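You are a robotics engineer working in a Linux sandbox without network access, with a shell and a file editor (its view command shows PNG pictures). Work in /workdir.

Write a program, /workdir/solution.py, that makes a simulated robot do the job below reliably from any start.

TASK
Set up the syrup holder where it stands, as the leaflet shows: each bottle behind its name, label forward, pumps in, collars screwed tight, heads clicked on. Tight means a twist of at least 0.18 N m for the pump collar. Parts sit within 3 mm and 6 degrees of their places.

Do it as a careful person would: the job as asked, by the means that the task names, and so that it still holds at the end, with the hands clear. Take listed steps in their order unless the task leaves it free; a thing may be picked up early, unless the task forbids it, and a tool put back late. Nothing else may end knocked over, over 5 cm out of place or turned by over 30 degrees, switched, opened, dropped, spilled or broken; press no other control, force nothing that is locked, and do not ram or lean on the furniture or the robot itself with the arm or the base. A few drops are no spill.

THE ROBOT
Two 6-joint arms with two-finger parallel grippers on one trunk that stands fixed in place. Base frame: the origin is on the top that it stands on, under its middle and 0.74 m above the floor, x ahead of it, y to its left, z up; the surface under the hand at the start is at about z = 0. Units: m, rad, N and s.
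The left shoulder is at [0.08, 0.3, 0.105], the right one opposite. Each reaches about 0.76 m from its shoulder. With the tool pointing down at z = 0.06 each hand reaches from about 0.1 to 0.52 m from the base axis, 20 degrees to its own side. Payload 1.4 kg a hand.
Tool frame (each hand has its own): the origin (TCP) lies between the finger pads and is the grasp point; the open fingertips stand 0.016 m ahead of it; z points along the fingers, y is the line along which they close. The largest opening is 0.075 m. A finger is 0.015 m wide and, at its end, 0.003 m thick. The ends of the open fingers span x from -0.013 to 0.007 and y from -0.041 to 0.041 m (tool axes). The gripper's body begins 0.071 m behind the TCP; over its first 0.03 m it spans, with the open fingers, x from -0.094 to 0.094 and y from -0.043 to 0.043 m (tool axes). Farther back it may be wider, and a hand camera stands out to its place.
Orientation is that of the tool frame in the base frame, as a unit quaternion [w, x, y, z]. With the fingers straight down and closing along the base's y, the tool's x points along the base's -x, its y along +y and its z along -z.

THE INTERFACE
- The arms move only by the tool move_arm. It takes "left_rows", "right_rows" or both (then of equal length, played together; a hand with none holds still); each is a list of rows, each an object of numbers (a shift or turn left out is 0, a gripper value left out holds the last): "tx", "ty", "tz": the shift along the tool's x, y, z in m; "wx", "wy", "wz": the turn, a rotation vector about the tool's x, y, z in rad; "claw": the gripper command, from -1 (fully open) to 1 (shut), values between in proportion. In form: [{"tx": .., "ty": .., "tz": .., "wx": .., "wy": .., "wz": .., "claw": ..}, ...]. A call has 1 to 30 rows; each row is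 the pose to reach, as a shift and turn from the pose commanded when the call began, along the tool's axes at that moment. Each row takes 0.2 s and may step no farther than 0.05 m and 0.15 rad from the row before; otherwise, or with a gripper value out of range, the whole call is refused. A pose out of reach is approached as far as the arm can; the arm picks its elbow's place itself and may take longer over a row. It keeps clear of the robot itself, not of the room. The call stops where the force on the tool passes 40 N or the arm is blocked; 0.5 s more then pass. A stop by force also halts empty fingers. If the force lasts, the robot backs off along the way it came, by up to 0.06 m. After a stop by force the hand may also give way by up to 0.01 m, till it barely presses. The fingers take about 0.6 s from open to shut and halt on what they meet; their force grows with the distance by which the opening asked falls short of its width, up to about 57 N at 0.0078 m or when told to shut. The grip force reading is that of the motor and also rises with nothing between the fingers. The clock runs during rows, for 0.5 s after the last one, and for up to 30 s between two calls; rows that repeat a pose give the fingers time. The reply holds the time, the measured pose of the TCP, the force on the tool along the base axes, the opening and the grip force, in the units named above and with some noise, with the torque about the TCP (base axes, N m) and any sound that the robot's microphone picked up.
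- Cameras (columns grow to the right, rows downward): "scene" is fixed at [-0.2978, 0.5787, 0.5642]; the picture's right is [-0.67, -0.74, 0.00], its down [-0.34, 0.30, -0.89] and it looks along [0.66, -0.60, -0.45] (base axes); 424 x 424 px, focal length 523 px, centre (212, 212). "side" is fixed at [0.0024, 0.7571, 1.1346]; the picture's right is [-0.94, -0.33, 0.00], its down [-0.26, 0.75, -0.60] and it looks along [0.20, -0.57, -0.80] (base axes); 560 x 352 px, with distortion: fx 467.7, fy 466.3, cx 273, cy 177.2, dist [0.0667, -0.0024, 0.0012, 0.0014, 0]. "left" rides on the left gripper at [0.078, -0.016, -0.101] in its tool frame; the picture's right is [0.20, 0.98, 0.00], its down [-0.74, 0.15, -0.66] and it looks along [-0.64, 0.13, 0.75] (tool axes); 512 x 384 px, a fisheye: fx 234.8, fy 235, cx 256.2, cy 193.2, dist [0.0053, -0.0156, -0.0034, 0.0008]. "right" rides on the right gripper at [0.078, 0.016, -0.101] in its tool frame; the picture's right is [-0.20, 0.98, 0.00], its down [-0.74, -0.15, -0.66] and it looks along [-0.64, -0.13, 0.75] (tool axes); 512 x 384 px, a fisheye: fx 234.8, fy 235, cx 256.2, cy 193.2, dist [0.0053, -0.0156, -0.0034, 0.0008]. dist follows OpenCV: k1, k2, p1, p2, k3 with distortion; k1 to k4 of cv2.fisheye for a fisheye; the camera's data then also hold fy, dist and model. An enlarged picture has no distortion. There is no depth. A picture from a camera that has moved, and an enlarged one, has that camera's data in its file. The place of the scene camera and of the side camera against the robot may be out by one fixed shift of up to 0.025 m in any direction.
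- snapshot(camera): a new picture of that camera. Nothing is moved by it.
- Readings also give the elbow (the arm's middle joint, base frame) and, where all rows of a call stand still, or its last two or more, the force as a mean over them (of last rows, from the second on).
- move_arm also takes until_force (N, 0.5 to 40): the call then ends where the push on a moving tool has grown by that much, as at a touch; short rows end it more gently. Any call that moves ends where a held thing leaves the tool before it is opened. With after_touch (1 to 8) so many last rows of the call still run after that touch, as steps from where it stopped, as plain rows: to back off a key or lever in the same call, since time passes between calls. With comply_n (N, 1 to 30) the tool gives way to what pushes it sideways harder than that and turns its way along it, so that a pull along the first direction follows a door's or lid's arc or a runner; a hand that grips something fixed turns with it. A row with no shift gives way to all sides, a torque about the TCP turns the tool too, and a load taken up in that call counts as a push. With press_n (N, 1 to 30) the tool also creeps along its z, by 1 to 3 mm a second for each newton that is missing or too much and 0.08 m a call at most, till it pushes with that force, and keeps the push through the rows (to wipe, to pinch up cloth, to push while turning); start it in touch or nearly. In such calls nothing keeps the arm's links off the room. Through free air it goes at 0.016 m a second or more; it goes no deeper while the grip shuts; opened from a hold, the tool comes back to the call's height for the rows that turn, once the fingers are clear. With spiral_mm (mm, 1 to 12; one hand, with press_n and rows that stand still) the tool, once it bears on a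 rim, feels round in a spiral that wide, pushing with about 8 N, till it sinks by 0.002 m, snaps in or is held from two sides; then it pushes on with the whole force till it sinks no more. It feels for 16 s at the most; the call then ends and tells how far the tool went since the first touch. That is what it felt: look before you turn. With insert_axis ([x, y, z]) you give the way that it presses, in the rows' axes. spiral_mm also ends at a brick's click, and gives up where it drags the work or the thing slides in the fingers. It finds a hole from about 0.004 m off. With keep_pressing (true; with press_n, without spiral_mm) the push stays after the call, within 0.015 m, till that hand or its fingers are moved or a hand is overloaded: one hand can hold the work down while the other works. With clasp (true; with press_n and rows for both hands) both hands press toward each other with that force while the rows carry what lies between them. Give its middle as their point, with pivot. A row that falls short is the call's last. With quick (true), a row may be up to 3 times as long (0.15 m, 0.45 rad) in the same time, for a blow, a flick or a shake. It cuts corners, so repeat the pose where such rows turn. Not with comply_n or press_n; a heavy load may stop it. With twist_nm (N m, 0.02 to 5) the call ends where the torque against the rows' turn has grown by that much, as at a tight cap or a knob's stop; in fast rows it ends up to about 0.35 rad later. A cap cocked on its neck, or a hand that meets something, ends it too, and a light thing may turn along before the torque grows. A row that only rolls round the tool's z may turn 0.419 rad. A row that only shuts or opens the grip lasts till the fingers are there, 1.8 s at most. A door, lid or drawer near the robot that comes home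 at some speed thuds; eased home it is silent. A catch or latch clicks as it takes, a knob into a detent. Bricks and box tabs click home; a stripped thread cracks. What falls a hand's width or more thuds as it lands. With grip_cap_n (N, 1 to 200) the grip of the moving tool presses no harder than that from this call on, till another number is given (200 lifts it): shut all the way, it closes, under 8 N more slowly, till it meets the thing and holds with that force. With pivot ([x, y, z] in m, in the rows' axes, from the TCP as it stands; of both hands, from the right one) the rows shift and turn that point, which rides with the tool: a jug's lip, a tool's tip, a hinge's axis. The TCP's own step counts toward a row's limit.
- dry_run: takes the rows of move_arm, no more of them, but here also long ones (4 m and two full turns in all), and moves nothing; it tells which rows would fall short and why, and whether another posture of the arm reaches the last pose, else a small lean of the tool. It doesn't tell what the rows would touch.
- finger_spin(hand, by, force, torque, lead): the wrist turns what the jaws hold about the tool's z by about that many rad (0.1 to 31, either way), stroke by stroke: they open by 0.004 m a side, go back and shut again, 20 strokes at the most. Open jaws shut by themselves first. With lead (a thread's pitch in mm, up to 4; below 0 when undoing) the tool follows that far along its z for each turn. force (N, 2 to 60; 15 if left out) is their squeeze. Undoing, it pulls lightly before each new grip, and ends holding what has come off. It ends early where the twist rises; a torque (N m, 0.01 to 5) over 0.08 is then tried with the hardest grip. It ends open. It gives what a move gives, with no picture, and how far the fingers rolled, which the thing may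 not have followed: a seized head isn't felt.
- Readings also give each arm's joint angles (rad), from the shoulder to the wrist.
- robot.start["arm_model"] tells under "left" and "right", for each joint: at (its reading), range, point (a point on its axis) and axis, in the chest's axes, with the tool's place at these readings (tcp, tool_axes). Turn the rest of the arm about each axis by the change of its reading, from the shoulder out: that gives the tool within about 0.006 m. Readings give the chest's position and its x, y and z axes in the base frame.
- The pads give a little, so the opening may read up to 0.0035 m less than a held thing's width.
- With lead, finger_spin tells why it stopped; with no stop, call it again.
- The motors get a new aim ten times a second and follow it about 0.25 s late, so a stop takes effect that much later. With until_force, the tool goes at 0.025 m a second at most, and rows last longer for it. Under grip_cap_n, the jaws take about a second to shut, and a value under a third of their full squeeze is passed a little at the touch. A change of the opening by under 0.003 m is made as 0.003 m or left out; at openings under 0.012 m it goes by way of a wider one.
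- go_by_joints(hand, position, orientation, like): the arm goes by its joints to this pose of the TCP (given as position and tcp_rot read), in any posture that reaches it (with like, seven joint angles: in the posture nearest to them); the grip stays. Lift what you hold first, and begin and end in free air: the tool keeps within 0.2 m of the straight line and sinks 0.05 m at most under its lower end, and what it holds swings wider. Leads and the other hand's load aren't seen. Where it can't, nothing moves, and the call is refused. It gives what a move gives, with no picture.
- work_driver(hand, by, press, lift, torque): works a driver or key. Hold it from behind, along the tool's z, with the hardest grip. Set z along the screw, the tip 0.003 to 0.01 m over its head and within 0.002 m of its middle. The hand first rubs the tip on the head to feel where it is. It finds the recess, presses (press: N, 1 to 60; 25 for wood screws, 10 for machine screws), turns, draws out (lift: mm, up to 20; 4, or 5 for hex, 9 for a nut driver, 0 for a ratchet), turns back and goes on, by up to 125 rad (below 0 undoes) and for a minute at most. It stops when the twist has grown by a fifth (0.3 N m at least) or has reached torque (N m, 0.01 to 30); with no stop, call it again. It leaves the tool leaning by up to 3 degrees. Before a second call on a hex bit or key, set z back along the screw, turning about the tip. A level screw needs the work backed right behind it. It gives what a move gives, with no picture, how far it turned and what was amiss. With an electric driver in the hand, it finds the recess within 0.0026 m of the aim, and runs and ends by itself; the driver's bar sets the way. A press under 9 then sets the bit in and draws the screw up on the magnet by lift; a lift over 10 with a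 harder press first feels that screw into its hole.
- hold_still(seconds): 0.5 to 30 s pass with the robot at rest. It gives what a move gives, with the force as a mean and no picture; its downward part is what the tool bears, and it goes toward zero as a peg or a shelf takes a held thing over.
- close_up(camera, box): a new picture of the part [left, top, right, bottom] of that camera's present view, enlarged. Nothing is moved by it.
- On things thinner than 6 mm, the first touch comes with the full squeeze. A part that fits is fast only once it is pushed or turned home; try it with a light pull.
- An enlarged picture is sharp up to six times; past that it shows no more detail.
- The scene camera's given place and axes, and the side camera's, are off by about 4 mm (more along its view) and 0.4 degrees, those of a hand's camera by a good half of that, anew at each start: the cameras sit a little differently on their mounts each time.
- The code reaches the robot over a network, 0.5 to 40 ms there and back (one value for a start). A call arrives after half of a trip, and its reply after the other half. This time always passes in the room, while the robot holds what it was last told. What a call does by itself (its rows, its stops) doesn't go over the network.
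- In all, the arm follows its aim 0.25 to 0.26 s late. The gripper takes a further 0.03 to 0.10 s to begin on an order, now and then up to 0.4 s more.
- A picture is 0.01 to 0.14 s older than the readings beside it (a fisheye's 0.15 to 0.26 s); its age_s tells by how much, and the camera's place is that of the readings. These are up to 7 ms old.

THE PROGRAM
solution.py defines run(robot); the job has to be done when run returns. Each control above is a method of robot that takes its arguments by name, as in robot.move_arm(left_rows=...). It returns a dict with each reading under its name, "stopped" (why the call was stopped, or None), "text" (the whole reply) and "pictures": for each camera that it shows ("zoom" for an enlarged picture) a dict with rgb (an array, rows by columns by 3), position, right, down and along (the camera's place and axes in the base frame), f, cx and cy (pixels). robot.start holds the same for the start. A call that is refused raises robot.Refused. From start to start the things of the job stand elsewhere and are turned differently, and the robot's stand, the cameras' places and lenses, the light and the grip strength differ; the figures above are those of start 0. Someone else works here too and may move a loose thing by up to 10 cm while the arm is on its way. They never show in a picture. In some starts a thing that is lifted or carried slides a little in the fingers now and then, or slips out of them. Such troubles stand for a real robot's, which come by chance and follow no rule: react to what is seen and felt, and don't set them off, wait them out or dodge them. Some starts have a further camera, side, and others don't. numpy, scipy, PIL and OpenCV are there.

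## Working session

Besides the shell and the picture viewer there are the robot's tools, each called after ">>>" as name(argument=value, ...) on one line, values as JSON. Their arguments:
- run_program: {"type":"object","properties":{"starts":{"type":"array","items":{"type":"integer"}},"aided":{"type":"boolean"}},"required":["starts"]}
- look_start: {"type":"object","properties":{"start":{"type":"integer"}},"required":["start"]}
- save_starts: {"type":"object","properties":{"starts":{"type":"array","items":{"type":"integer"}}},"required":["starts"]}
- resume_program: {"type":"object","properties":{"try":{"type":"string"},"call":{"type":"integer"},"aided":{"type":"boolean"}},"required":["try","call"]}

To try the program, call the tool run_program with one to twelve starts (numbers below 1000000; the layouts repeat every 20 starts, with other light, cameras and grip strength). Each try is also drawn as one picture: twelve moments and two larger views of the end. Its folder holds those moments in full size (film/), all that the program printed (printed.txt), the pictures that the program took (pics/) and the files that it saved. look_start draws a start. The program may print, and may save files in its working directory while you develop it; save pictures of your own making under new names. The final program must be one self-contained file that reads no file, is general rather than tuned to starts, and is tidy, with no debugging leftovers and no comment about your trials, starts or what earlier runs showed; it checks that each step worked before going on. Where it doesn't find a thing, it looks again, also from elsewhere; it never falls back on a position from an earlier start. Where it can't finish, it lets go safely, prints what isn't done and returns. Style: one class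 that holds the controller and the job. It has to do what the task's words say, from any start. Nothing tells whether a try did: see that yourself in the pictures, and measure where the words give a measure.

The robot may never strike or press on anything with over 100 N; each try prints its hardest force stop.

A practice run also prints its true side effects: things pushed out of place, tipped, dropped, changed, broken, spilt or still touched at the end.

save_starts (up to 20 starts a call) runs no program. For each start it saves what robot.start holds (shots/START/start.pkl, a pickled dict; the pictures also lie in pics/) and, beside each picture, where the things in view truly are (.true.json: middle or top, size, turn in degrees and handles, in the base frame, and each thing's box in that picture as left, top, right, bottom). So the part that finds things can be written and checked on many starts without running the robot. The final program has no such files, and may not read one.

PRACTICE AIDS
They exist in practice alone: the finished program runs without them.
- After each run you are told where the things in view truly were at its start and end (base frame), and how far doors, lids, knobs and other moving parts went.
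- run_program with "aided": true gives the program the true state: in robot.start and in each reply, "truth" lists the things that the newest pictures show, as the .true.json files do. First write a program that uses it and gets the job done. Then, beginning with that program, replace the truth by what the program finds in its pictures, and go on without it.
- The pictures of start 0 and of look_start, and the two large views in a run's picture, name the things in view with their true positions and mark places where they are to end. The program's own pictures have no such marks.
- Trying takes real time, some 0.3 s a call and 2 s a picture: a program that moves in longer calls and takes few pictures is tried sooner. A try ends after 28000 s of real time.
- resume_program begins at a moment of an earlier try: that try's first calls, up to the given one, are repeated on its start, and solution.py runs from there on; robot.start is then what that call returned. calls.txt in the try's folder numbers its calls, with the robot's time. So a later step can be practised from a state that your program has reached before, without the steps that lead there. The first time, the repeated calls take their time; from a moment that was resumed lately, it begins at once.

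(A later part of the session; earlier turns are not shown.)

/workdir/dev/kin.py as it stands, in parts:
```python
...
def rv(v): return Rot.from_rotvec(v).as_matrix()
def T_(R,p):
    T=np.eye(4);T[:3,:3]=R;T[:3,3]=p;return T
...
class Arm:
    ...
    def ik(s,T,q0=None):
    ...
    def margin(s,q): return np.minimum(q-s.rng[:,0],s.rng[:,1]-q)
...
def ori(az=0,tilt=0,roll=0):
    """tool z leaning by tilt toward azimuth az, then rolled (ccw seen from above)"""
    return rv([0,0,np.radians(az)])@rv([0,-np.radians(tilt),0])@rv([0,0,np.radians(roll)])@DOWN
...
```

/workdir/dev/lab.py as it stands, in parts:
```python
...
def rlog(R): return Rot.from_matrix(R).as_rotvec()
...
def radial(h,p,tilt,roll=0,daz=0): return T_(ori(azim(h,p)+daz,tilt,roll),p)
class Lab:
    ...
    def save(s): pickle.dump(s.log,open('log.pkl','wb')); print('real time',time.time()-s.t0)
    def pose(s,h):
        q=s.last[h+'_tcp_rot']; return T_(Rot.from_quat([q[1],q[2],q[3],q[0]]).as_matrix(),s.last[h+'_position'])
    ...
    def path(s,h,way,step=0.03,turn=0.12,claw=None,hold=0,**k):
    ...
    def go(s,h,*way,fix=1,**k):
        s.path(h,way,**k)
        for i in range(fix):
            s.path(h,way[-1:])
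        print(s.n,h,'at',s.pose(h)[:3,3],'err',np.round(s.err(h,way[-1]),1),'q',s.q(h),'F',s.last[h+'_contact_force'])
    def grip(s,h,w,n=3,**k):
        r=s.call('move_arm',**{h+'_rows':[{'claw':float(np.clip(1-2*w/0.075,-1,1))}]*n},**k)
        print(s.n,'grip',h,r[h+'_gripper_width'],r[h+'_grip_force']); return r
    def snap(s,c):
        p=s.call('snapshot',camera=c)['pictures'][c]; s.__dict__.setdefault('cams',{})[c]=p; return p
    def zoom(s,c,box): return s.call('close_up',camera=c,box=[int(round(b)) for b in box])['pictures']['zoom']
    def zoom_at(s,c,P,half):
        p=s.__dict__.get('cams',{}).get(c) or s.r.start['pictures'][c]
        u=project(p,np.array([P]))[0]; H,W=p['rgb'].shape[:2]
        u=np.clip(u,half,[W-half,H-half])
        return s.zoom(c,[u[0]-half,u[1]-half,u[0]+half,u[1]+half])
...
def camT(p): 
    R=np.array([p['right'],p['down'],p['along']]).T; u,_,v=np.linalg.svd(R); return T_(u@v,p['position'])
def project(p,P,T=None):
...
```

View /workdir/pics/m.png

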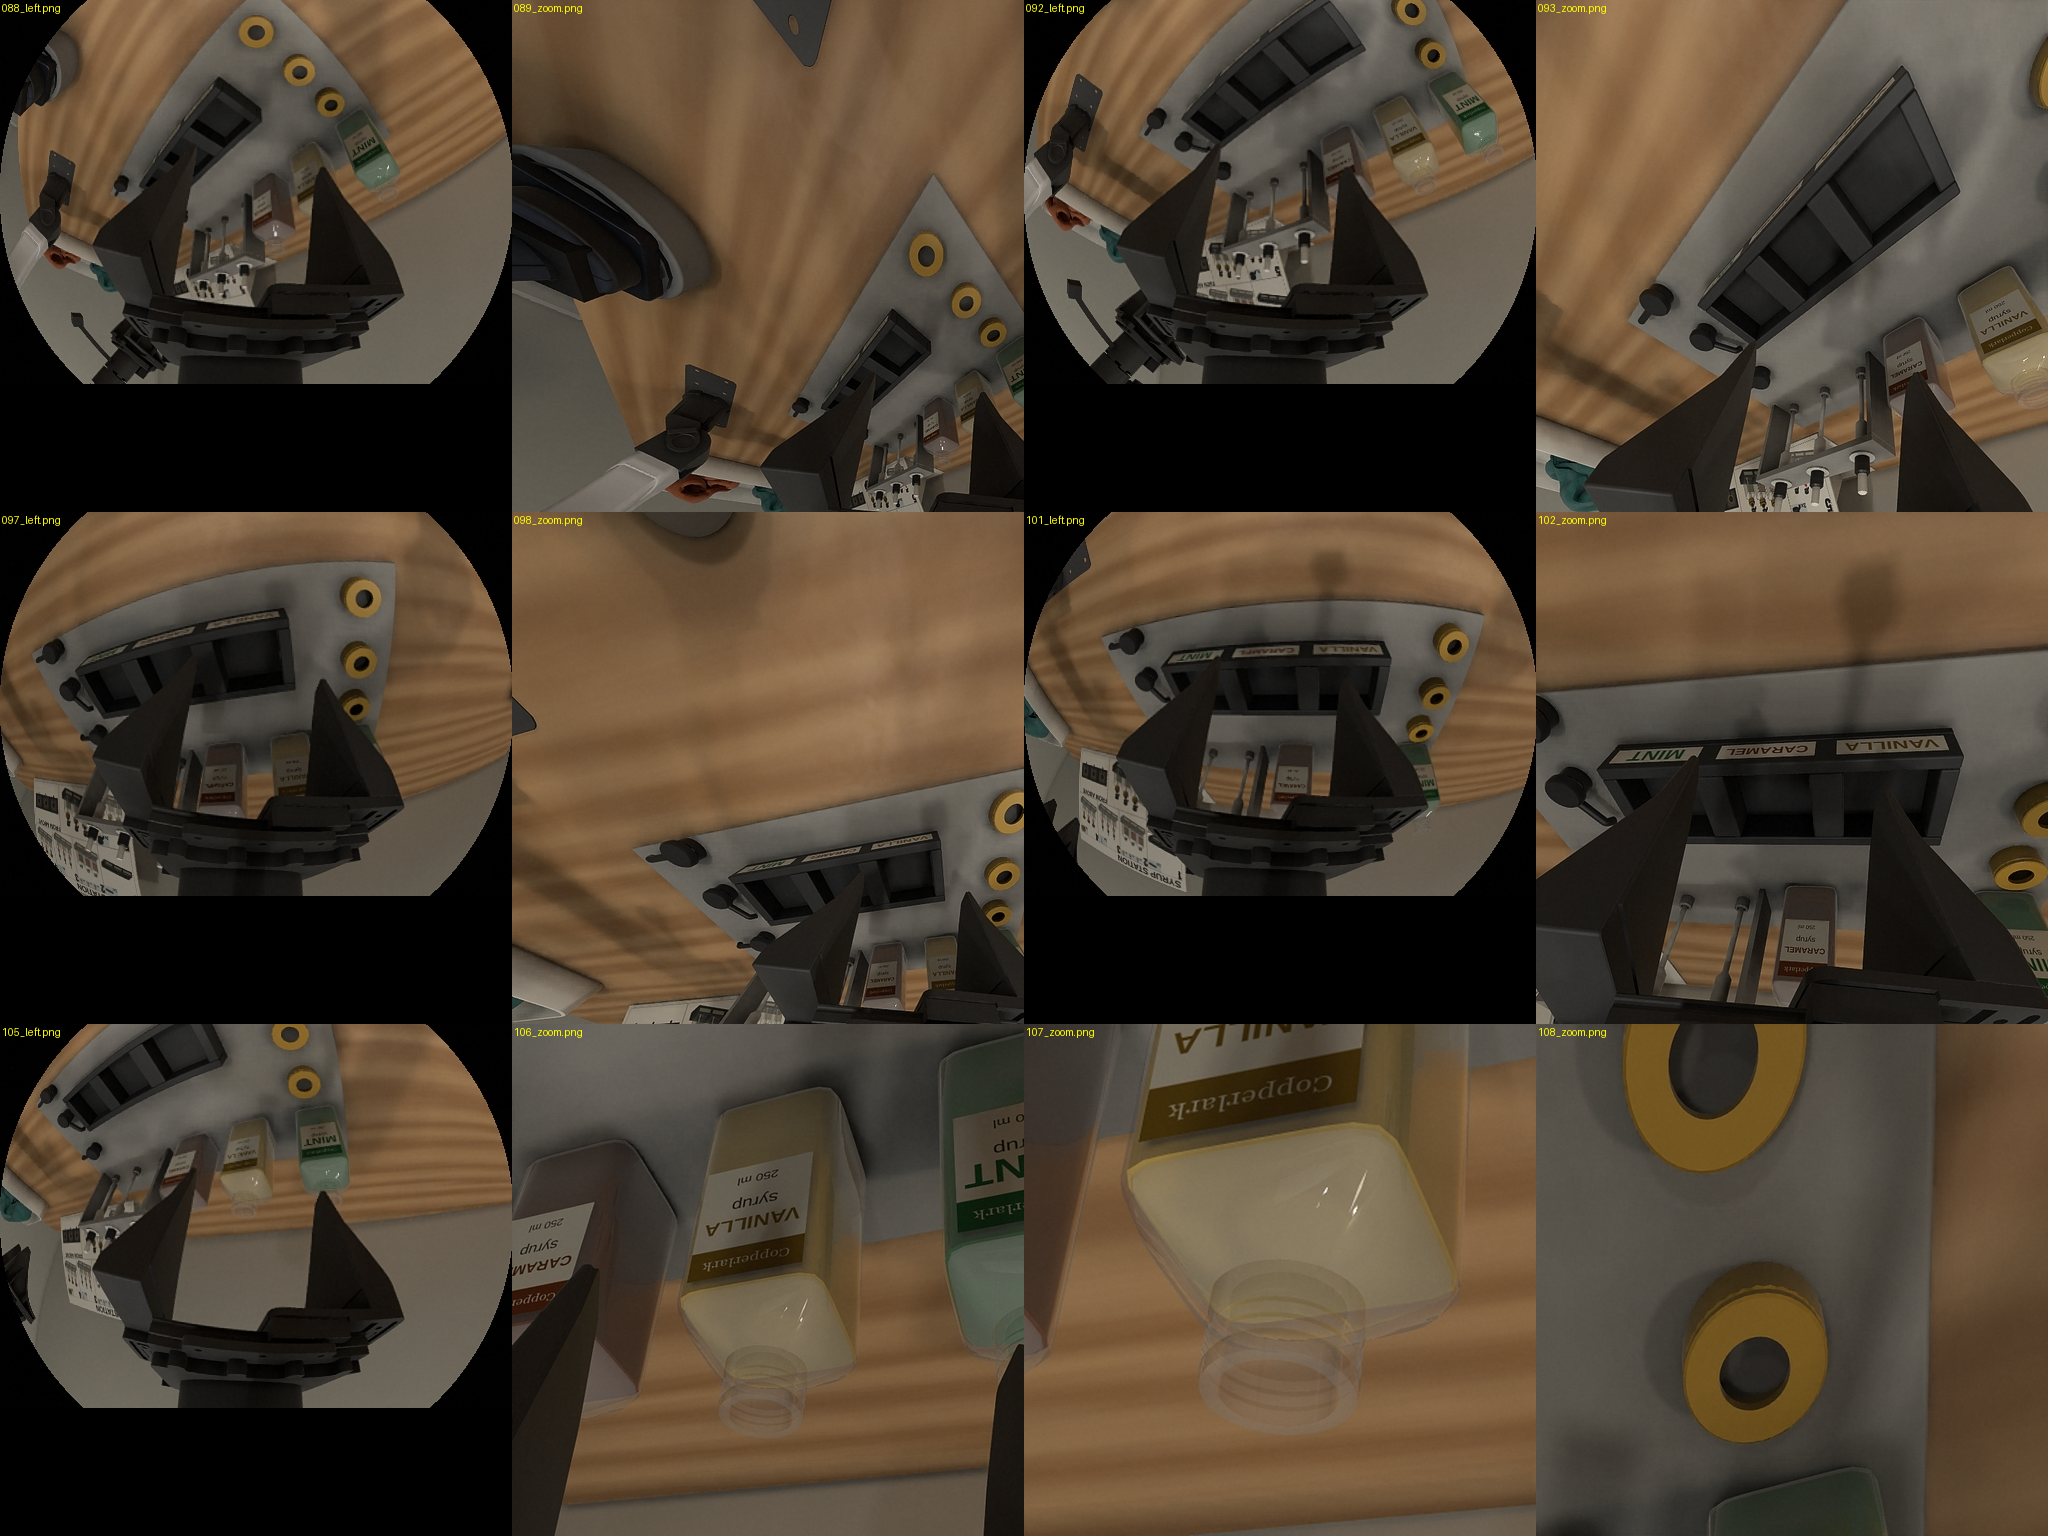

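View /workdir/pics/m2.png

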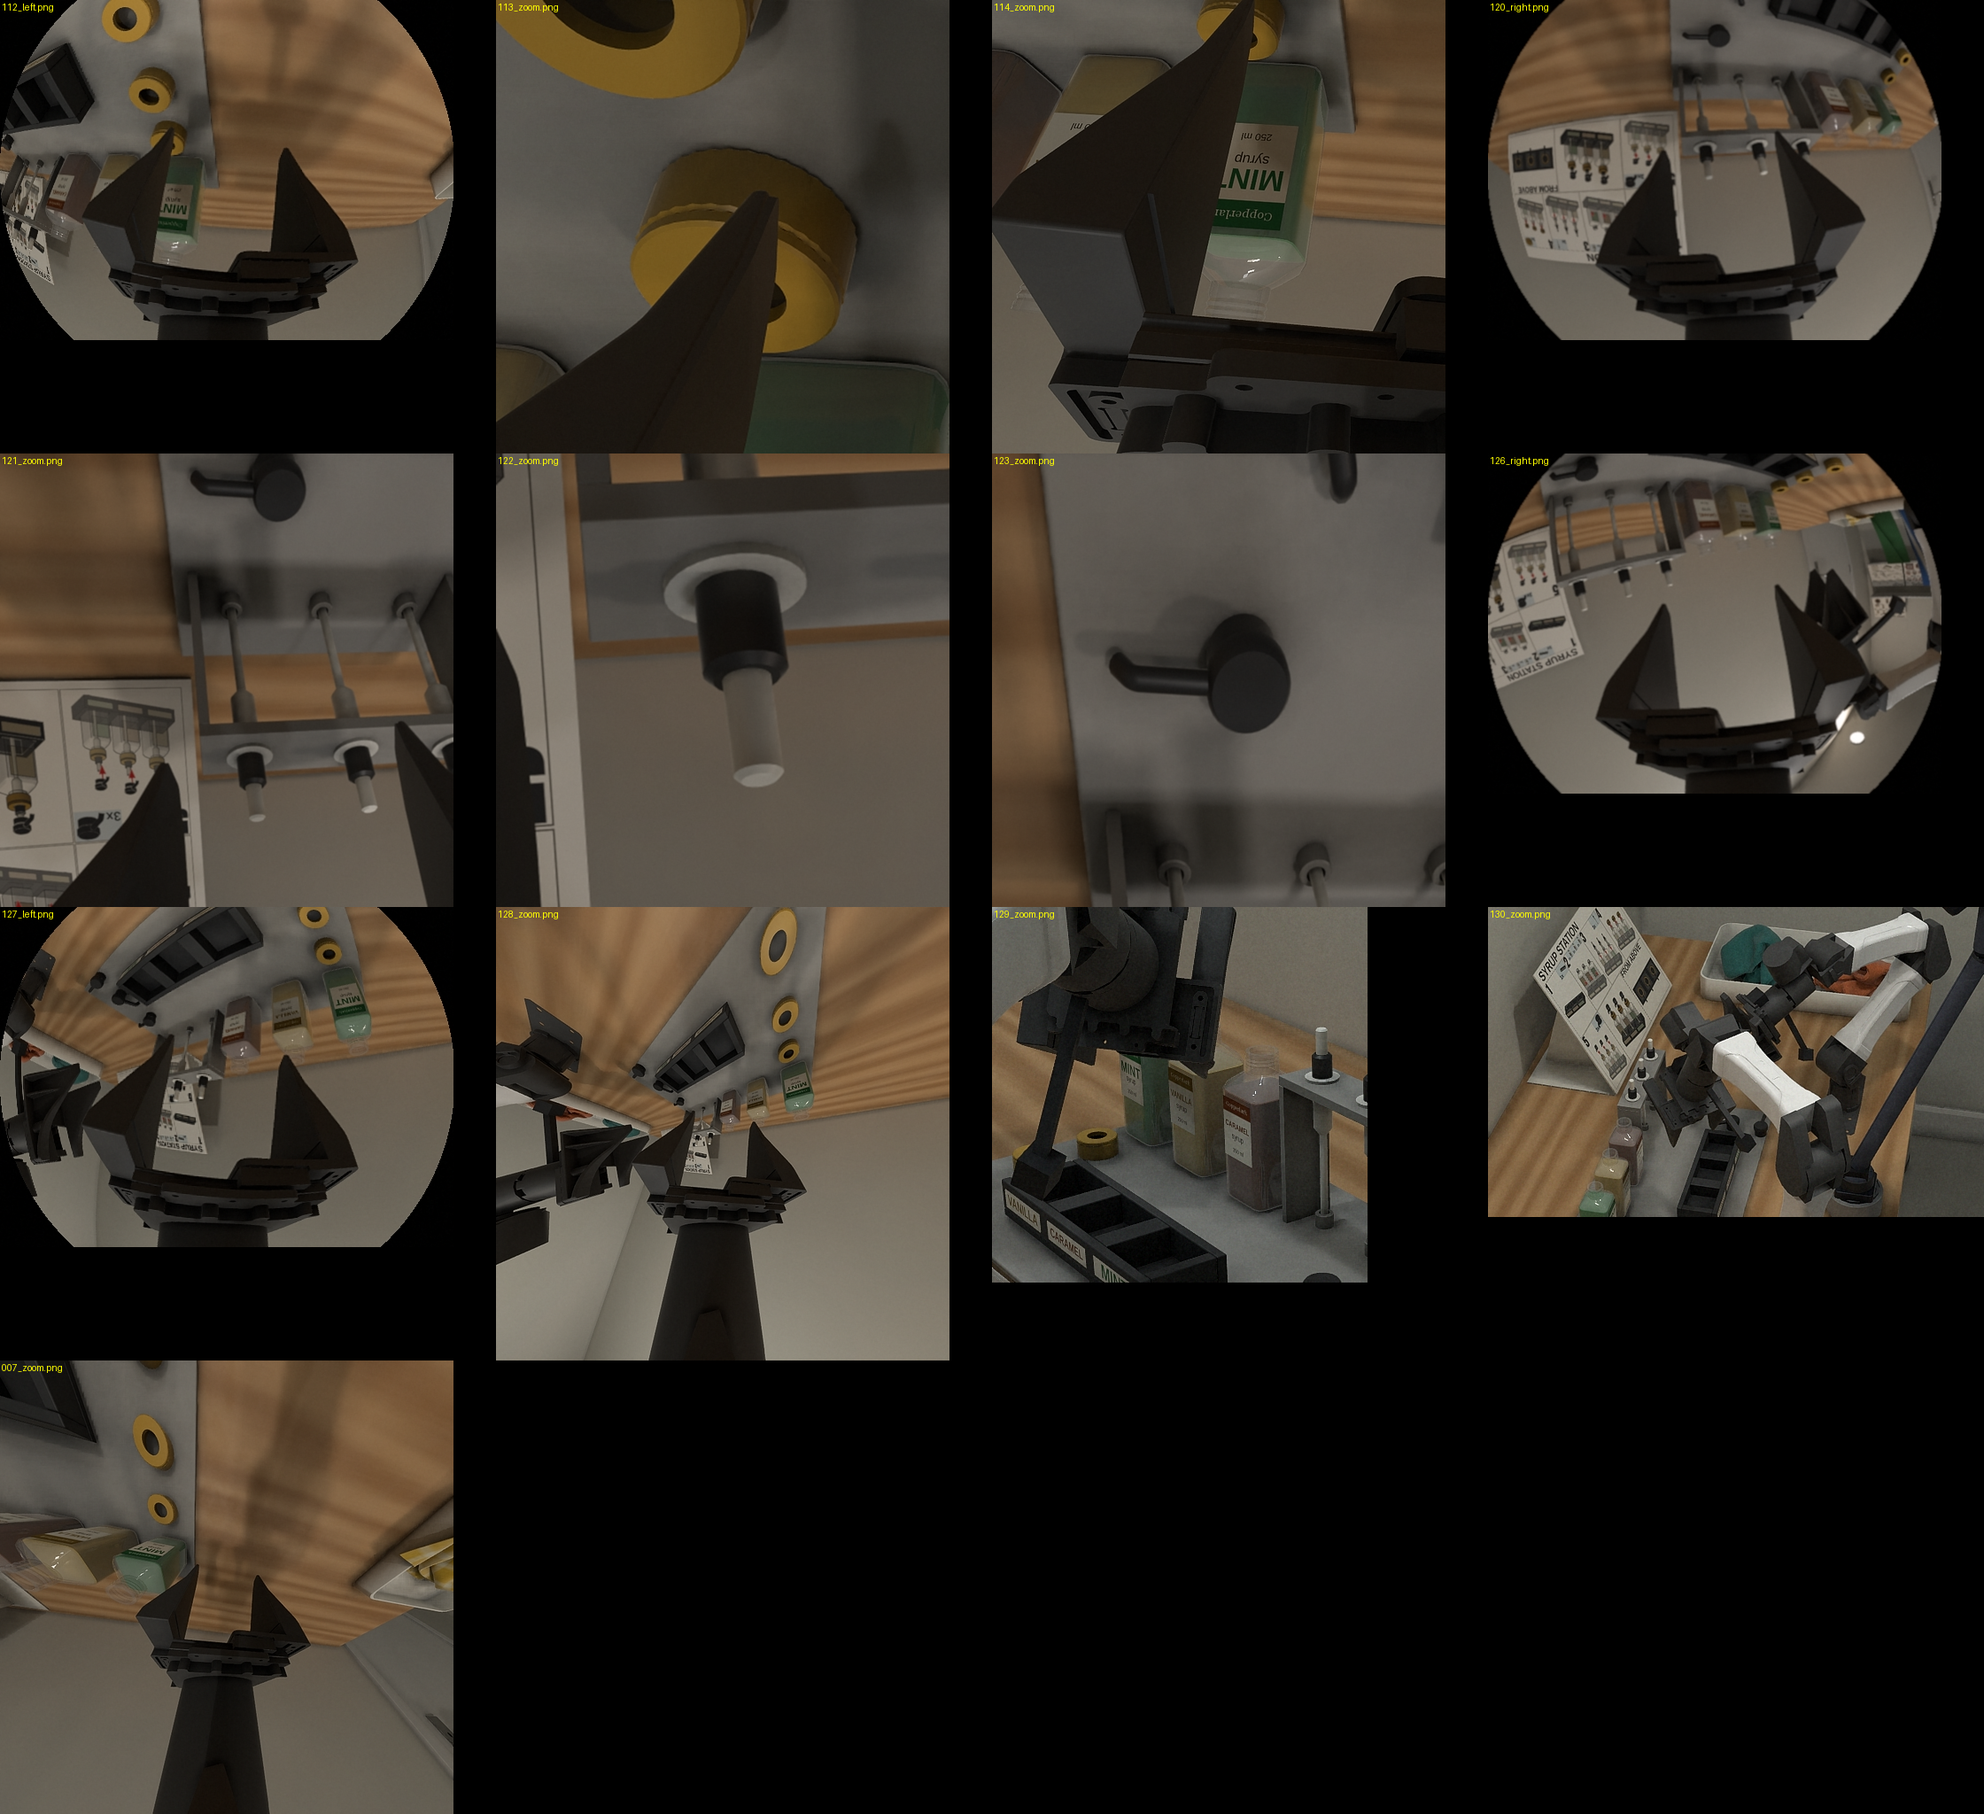

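```bash
cd /workdir/dev; cat > ov.py <<'EOF'
import json, cv2, glob
from lab import *
def load(f):
    p=json.load(open(f[:-4]+'.json')); p['rgb']=cv2.imread(f)[:,:,::-1].copy(); return p
def box_edges(lo,hi):
    E=[]
    for ax in range(3):
        o=[a for a in range(3) if a!=ax]
        for i in (0,1):
            for j in (0,1):
                a=np.array(lo,float);a[o[0]]=(lo,hi)[i][o[0]];a[o[1]]=(lo,hi)[j][o[1]];b=a.copy();b[ax]=hi[ax];E.append(np.linspace(a,b,20))
    return E
def circle(c,r,n=40):
    t=np.linspace(0,2*np.pi,n); return np.c_[c[0]+r*np.cos(t),c[1]+r*np.sin(t),np.full(n,c[2])]
def draw(p,curves,T=None,col=(0,255,0),sc=2,im=None):
    if im is None: im=cv2.resize(p['rgb'],None,fx=sc,fy=sc,interpolation=cv2.INTER_CUBIC)
    TT=camT(p) if T is None else T
    for c in curves:
        ok=((c-TT[:3,3])@TT[:3,2])>0.01
        if ok.sum()<2: continue
        u=np.clip(project(p,c[ok],T)*sc-0.5,-5000,5000)
        cv2.polylines(im,[np.int32(u*8)],False,col,1,cv2.LINE_AA,3)
    return im
def tile(ims,cols,out):
    h=max(i.shape[0] for i in ims);w=max(i.shape[1] for i in ims);rows=-(-len(ims)//cols)
    W=np.zeros((rows*h,cols*w,3),np.uint8)
    for i,im in enumerate(ims): W[i//cols*h:i//cols*h+im.shape[0],i%cols*w:i%cols*w+im.shape[1]]=im
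    cv2.imwrite(out,W[:,:,::-1])
if __name__=='__main__':
    C=box_edges([.19,-.23,0],[.48,.23,.008])+box_edges([.229,-.113,.008],[.301,.113,.042])+[circle([x,.185,.026],.0185) for x in(.223,.291,.353)]+[circle([.42,y,.138],.014) for y in(.014,.102,.19)]+[circle([.425,y,.175],.004) for y in(-.062,-.127,-.192)]
    fs=['088_left','092_left','101_left','105_left','120_right','126_right']
    tile([draw(load(f'/workdir/runs/004_start2/pics/{f}.png'),C,sc=1.25) for f in fs],3,'/workdir/pics/m.png')
EOF
python3 ov.py
```

```text
(no output)
```

View /workdir/pics/m.png

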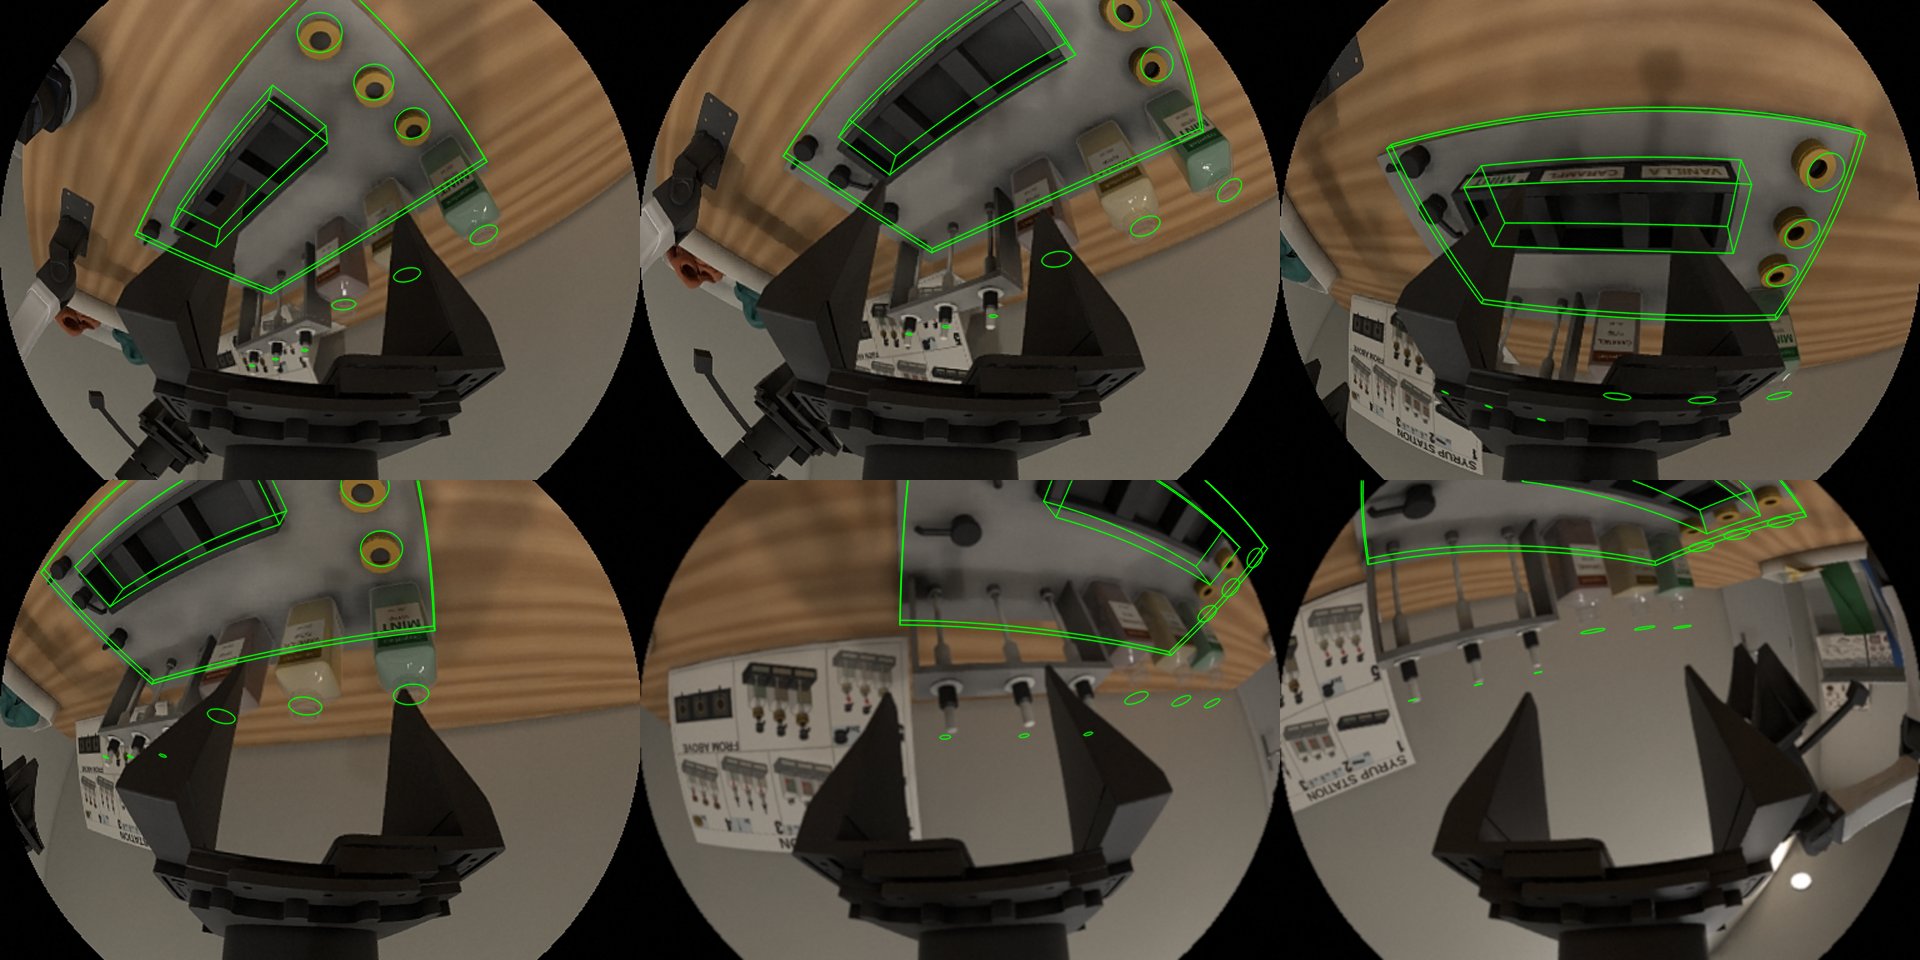

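```bash
cd /workdir; cat > solution.py <<'EOF'
import sys; sys.path.insert(0,'/workdir/dev')
from lab import *
def run(robot):
    s=Lab(robot)
    for h,y in (('left',0.297),('right',-0.297)):
        s.go(h,T_(ori(0,5),[0.38,y,0.145]),T_(ori(0,30),[0.33,y,0.22]),fix=0)
    rng=np.random.default_rng(0)
    # gripper shape
    for h,sg in (('left',1),('right',-1)):
        s.go(h,T_(ori(0,0),[0.28,0.36*sg,0.10]))
        for w in (0.075,0.04,0.0):
            s.grip(h,w); s.snap(h); s.zoom(h,[70,100,440,380])
        s.zoom(h,[216,130,296,210])
        s.grip(h,0.075)
        if h=='right':
            for roll in (0,50,-40,-85):
                s.go(h,T_(ori(0,0,roll),[0.3,-0.4,0.08]))
                s.zoom_at('scene',[0.3,-0.4,0.16],65)
            s.go(h,T_(ori(0,0),[0.28,0.36*sg,0.10]))
        s.go(h,T_(ori(0,20),[0.28,0.3*sg,0.21]))
    for h,sg in (('left',1),('right',-1)):
        n=0
        while n<26:
            p=[rng.uniform(0.17,0.33),sg*rng.uniform(-0.08,0.2),rng.uniform(0.12,0.25)]
            if p[0]>0.29: p[2]=max(p[2],0.2)
            t=rng.uniform(0,35) if p[2]>0.15 else rng.uniform(0,10)
            T=radial(h,p,t,roll=rng.uniform(-30,60)*sg if p[2]<0.2 else rng.uniform(-60,90)*sg)
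            q,e=s.arm[h].ik(T)
            if e>1e-4 or s.arm[h].margin(q).min()<0.05: continue
            M=s.pose(h); ok=True
            for f in np.linspace(0,1,6):
                X=T_(rv(rlog(T[:3,:3]@M[:3,:3].T)*f)@M[:3,:3],M[:3,3]*(1-f)+T[:3,3]*f)
                q,e=s.arm[h].ik(X,q)
                ok&=e<1e-4 and s.arm[h].margin(q).min()>0.0
                for loc in ([0.09,0,-0.1],[0,0.06,-0.07],[0,-0.06,-0.07],[-0.094,0.05,-0.08],[-0.094,-0.05,-0.08],[0,0.04,0.016],[0,-0.04,0.016]):
                    P=X[:3,:3]@loc+X[:3,3]
                    ok&= P[2]>(0.2 if P[0]>0.36 else 0.07)
            if not ok: continue
            n+=1
            s.go(h,T,fix=0)
            s.snap(h)
            s.zoom(h,[116,0,396,230])
        s.go(h,radial(h,[0.22,0.2*sg,0.22],20),T_(ori(0,20),[0.25,0.33*sg,0.21]))
    s.save()
EOF
```

```text
(no output)
```

>>> run_program(starts=[2], aided=true)

```text
start 2: the program ran to its end; ended at 167 s after 206 calls; force stops 0; side effects: none; picture: runs/005_start2/film.png
truly, at the start (base frame, m): vanilla syrup bottle middle [0.42, 0.102, 0.073], turned -90.0 degrees; syrup pump middle [0.425, -0.062, 0.094], turned -90.0 degrees; caramel syrup bottle middle [0.42, 0.014, 0.073], turned -90.0 degrees; syrup pump middle [0.425, -0.127, 0.094], turned -90.0 degrees; mint syrup bottle middle [0.42, 0.19, 0.073], turned -90.0 degrees; syrup pump middle [0.425, -0.192, 0.094], turned -90.0 degrees; pump collar middle [0.223, 0.185, 0.017], turned 90.0 degrees; pump head middle [0.202, -0.175, 0.019], turned 0.0 degrees; pump collar middle [0.291, 0.185, 0.017], turned 90.0 degrees; pump head middle [0.273, -0.16, 0.019], turned 115.0 degrees; pump collar middle [0.353, 0.185, 0.017], turned 90.0 degrees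; pump head middle [0.344, -0.186, 0.019], turned 0.0 degrees; syrup leaflet middle [0.601, -0.436, 0.133], turned -91.0 degrees; small drying board middle [0.335, 0.0, 0.067], turned -90.0 degrees; syrup holder middle [0.265, 0.0, 0.025], turned -90.0 degrees; yellow bar cloth middle [0.321, 0.699, 0.023], its own corners [[0.331, 0.802, 0.012], [0.331, 0.694, 0.005], [0.335, 0.575, 0.038], [0.234, 0.734, 0.005]], 33% lying open
truly, at the end (base frame, m): vanilla syrup bottle middle [0.42, 0.102, 0.073], turned -90.0 degrees; syrup pump middle [0.425, -0.062, 0.094], turned -90.0 degrees; caramel syrup bottle middle [0.42, 0.014, 0.073], turned -90.0 degrees; syrup pump middle [0.425, -0.127, 0.094], turned -90.0 degrees; mint syrup bottle middle [0.42, 0.19, 0.073], turned -90.0 degrees; syrup pump middle [0.425, -0.192, 0.094], turned -90.0 degrees; pump collar middle [0.223, 0.185, 0.017], turned 90.0 degrees; pump head middle [0.202, -0.175, 0.019], turned 0.0 degrees; pump collar middle [0.291, 0.185, 0.017], turned 90.0 degrees; pump head middle [0.273, -0.16, 0.019], turned 115.0 degrees; pump collar middle [0.353, 0.185, 0.017], turned 90.0 degrees; pump head middle [0.344, -0.186, 0.019], turned 0.0 degrees; syrup holder middle [0.265, 0.0, 0.025], turned -90.0 degrees; small drying board middle [0.335, 0.0, 0.067], turned -90.0 degrees; syrup leaflet middle [0.601, -0.436, 0.133], turned -91.0 degrees; yellow bar cloth middle [0.321, 0.699, 0.023], its own corners [[0.331, 0.802, 0.012], [0.331, 0.694, 0.005], [0.335, 0.575, 0.038], [0.234, 0.734, 0.005]], 33% lying open
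 -5.5]
154 right at [ 0.2309 -0.0107  0.2485] err [ 0.2 -0.5  0.7  0.2 -0.5  0.3] q [1.002 0.077 1.267 1.328 1.553 0.201] F [0.7, -0.9, -1.8]
157 right at [ 0.2377 -0.1633  0.1321] err [-0.1 -2.4 -0.8 -0.1  0.5 -0.6] q [ 0.536 -0.169  1.943  1.239  1.559  0.595] F [1.9, 0.4, 1.2]
160 right at [ 0.2371 -0.0735  0.1342] err [-0.3  1.9  0.4 -0.5 -0.2  1.1] q [ 0.972  0.138  1.632  1.297  1.569 -0.443] F [-1.6, -4.1, -2.1]
163 right at [ 0.2898 -0.1567  0.1393] err [-0.7 -1.8 -1.2  0.4 -0.1 -0.8] q [0.454 0.016 1.745 1.264 1.564 0.653] F [4.0, 3.1, 2.7]
166 right at [ 0.3271 -0.1558  0.1997] err [-0.  -0.5  0.3 -0.1  0.  -0.2] q [ 0.288 -0.356  1.977  0.932  1.452  1.332] F [3.1, 1.0, 4.2]
169 right at [ 0.2837 -0.0031  0.221 ] err [-1.4  0.8 -1.2 -0.3 -0.   0.6] q [ 1.016  0.255  1.162  1.375  1.602 -0.709] F [4.0, 4.3, 5.1]
172 right at [0.2333 0.056  0.1795] err [-0.7  3.4  2.4  0.6  0.4  0. ] q [1.107 0.466 1.014 1.407 1.576 0.122] F [0.3, -0.8, 0.0]
175 right at [0.2628 0.0484 0.2393] err [ 1.  -2.8  2.1  0.2 -0.6 -0.6] q [0.929 0.314 1.04  1.381 1.517 1.004] F [-0.4, -1.2, -4.0]
178 right at [ 0.3116 -0.0824  0.1999] err [ 1.9 -0.9  0.1 -0.3  0.2  0.5] q [0.651 0.01  1.539 1.152 1.55  0.4  ] F [5.2, 2.4, 3.4]
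181 right at [ 0.3042 -0.0706  0.2265] err [-2.   1.6 -0.8 -0.1 -0.3  0.1] q [ 0.77  -0.094  1.58   1.049  1.573 -0.117] F [2.5, 1.0, 3.0]
184 right at [ 0.1976 -0.0317  0.2183] err [-0.2  2.  -0.4  0.1  0.8 -0.2] q [1.033 0.073 1.365 1.429 1.564 0.421] F [2.4, 1.0, 1.9]
187 right at [ 0.189  -0.1197  0.157 ] err [ 1.4 -3.6 -0.6  0.  -0.4 -0.5] q [ 0.806 -0.164  1.841  1.354  1.552  0.696] F [2.4, 3.9, 4.3]
190 right at [ 0.1726 -0.1228  0.21  ] err [-0.7  3.2  3.2  0.5 -0.2  0.8] q [ 0.88  -0.379  1.798  1.339  1.525  0.44 ] F [0.7, 0.0, -0.9]
193 right at [0.1816 0.0107 0.1977] err [ 0.2  0.3 -3.  -0.5  0.6 -0.2] q [1.08  0.136 1.395 1.361 1.546 0.916] F [-1.5, -3.2, -3.6]
196 right at [ 0.1722 -0.0809  0.145 ] err [ 0.7 -1.5 -0.2 -0.1 -0.6  0.2] q [ 1.15  -0.091  1.819  1.246  1.571 -0.291] F [-2.9, -2.8, -3.2]
199 right at [ 0.2397 -0.0281  0.1528] err [ 2.6 -2.4 -2.6 -0.1  0.2 -0.7] q [ 0.916 -0.066  1.81   0.937  1.541  0.422] F [0.4, 0.5, 1.5]
202 right at [0.289  0.0541 0.1635] err [-2.9  2.7  2.4 -0.  -0.   0.6] q [0.981 0.494 1.044 1.286 1.566 0.133] F [-5.7, -8.8, -6.3]
206 right at [ 0.2498 -0.3293  0.2101] err [ 0.2 -0.7 -0.1  0.2 -0.2 -0.2] q [-0.164 -0.382  1.78   1.401  1.517 -0.159] F [-0.6, -1.1, -0.3]
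real time 195.63342905044556
```

```bash
cd /workdir; python3 - <<'EOF'
import pickle,collections,numpy as np
L=pickle.load(open('runs/005_start2/log.pkl','rb'))
d=collections.defaultdict(list)
for l in L: d[l[1]].append(l[5])
print({k:(len(v),np.mean(v)) for k,v in d.items()})
import glob,cv2
fs=sorted(glob.glob('runs/005_start2/pics/*.png'))[4:22]
print([f.split('/')[-1] for f in fs])
import sys; sys.path.insert(0,'dev')
from ov import *
g=lambda f:(255*(load(f)['rgb']/255.)**0.5).astype(np.uint8)
tile([g(fs[i]) for i in (1,3,5,6,14,15,16,17)],4,'pics/m.png')
EOF
grep grip runs/005_start2/printed.txt
```

```text
{'move_arm': (84, np.float64(1.3046978485016596)), 'snapshot': (58, np.float64(0.7686238124452788)), 'close_up': (64, np.float64(0.6235937960445881))}
['007_left.png', '008_zoom.png', '010_left.png', '011_zoom.png', '014_left.png', '015_zoom.png', '016_zoom.png', '024_right.png', '025_zoom.png', '027_right.png', '028_zoom.png', '030_right.png', '031_zoom.png', '032_zoom.png', '037_zoom.png', '040_zoom.png', '044_zoom.png', '047_zoom.png']
5 grip left 0.075 0.2
8 grip left 0.04 0.0
11 grip left 0.0 39.7
15 grip left 0.0745 0.0
20 grip right 0.075 0.2
23 grip right 0.04 0.1
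26 grip right 0.0 40.8
30 grip right 0.075 0.0
```

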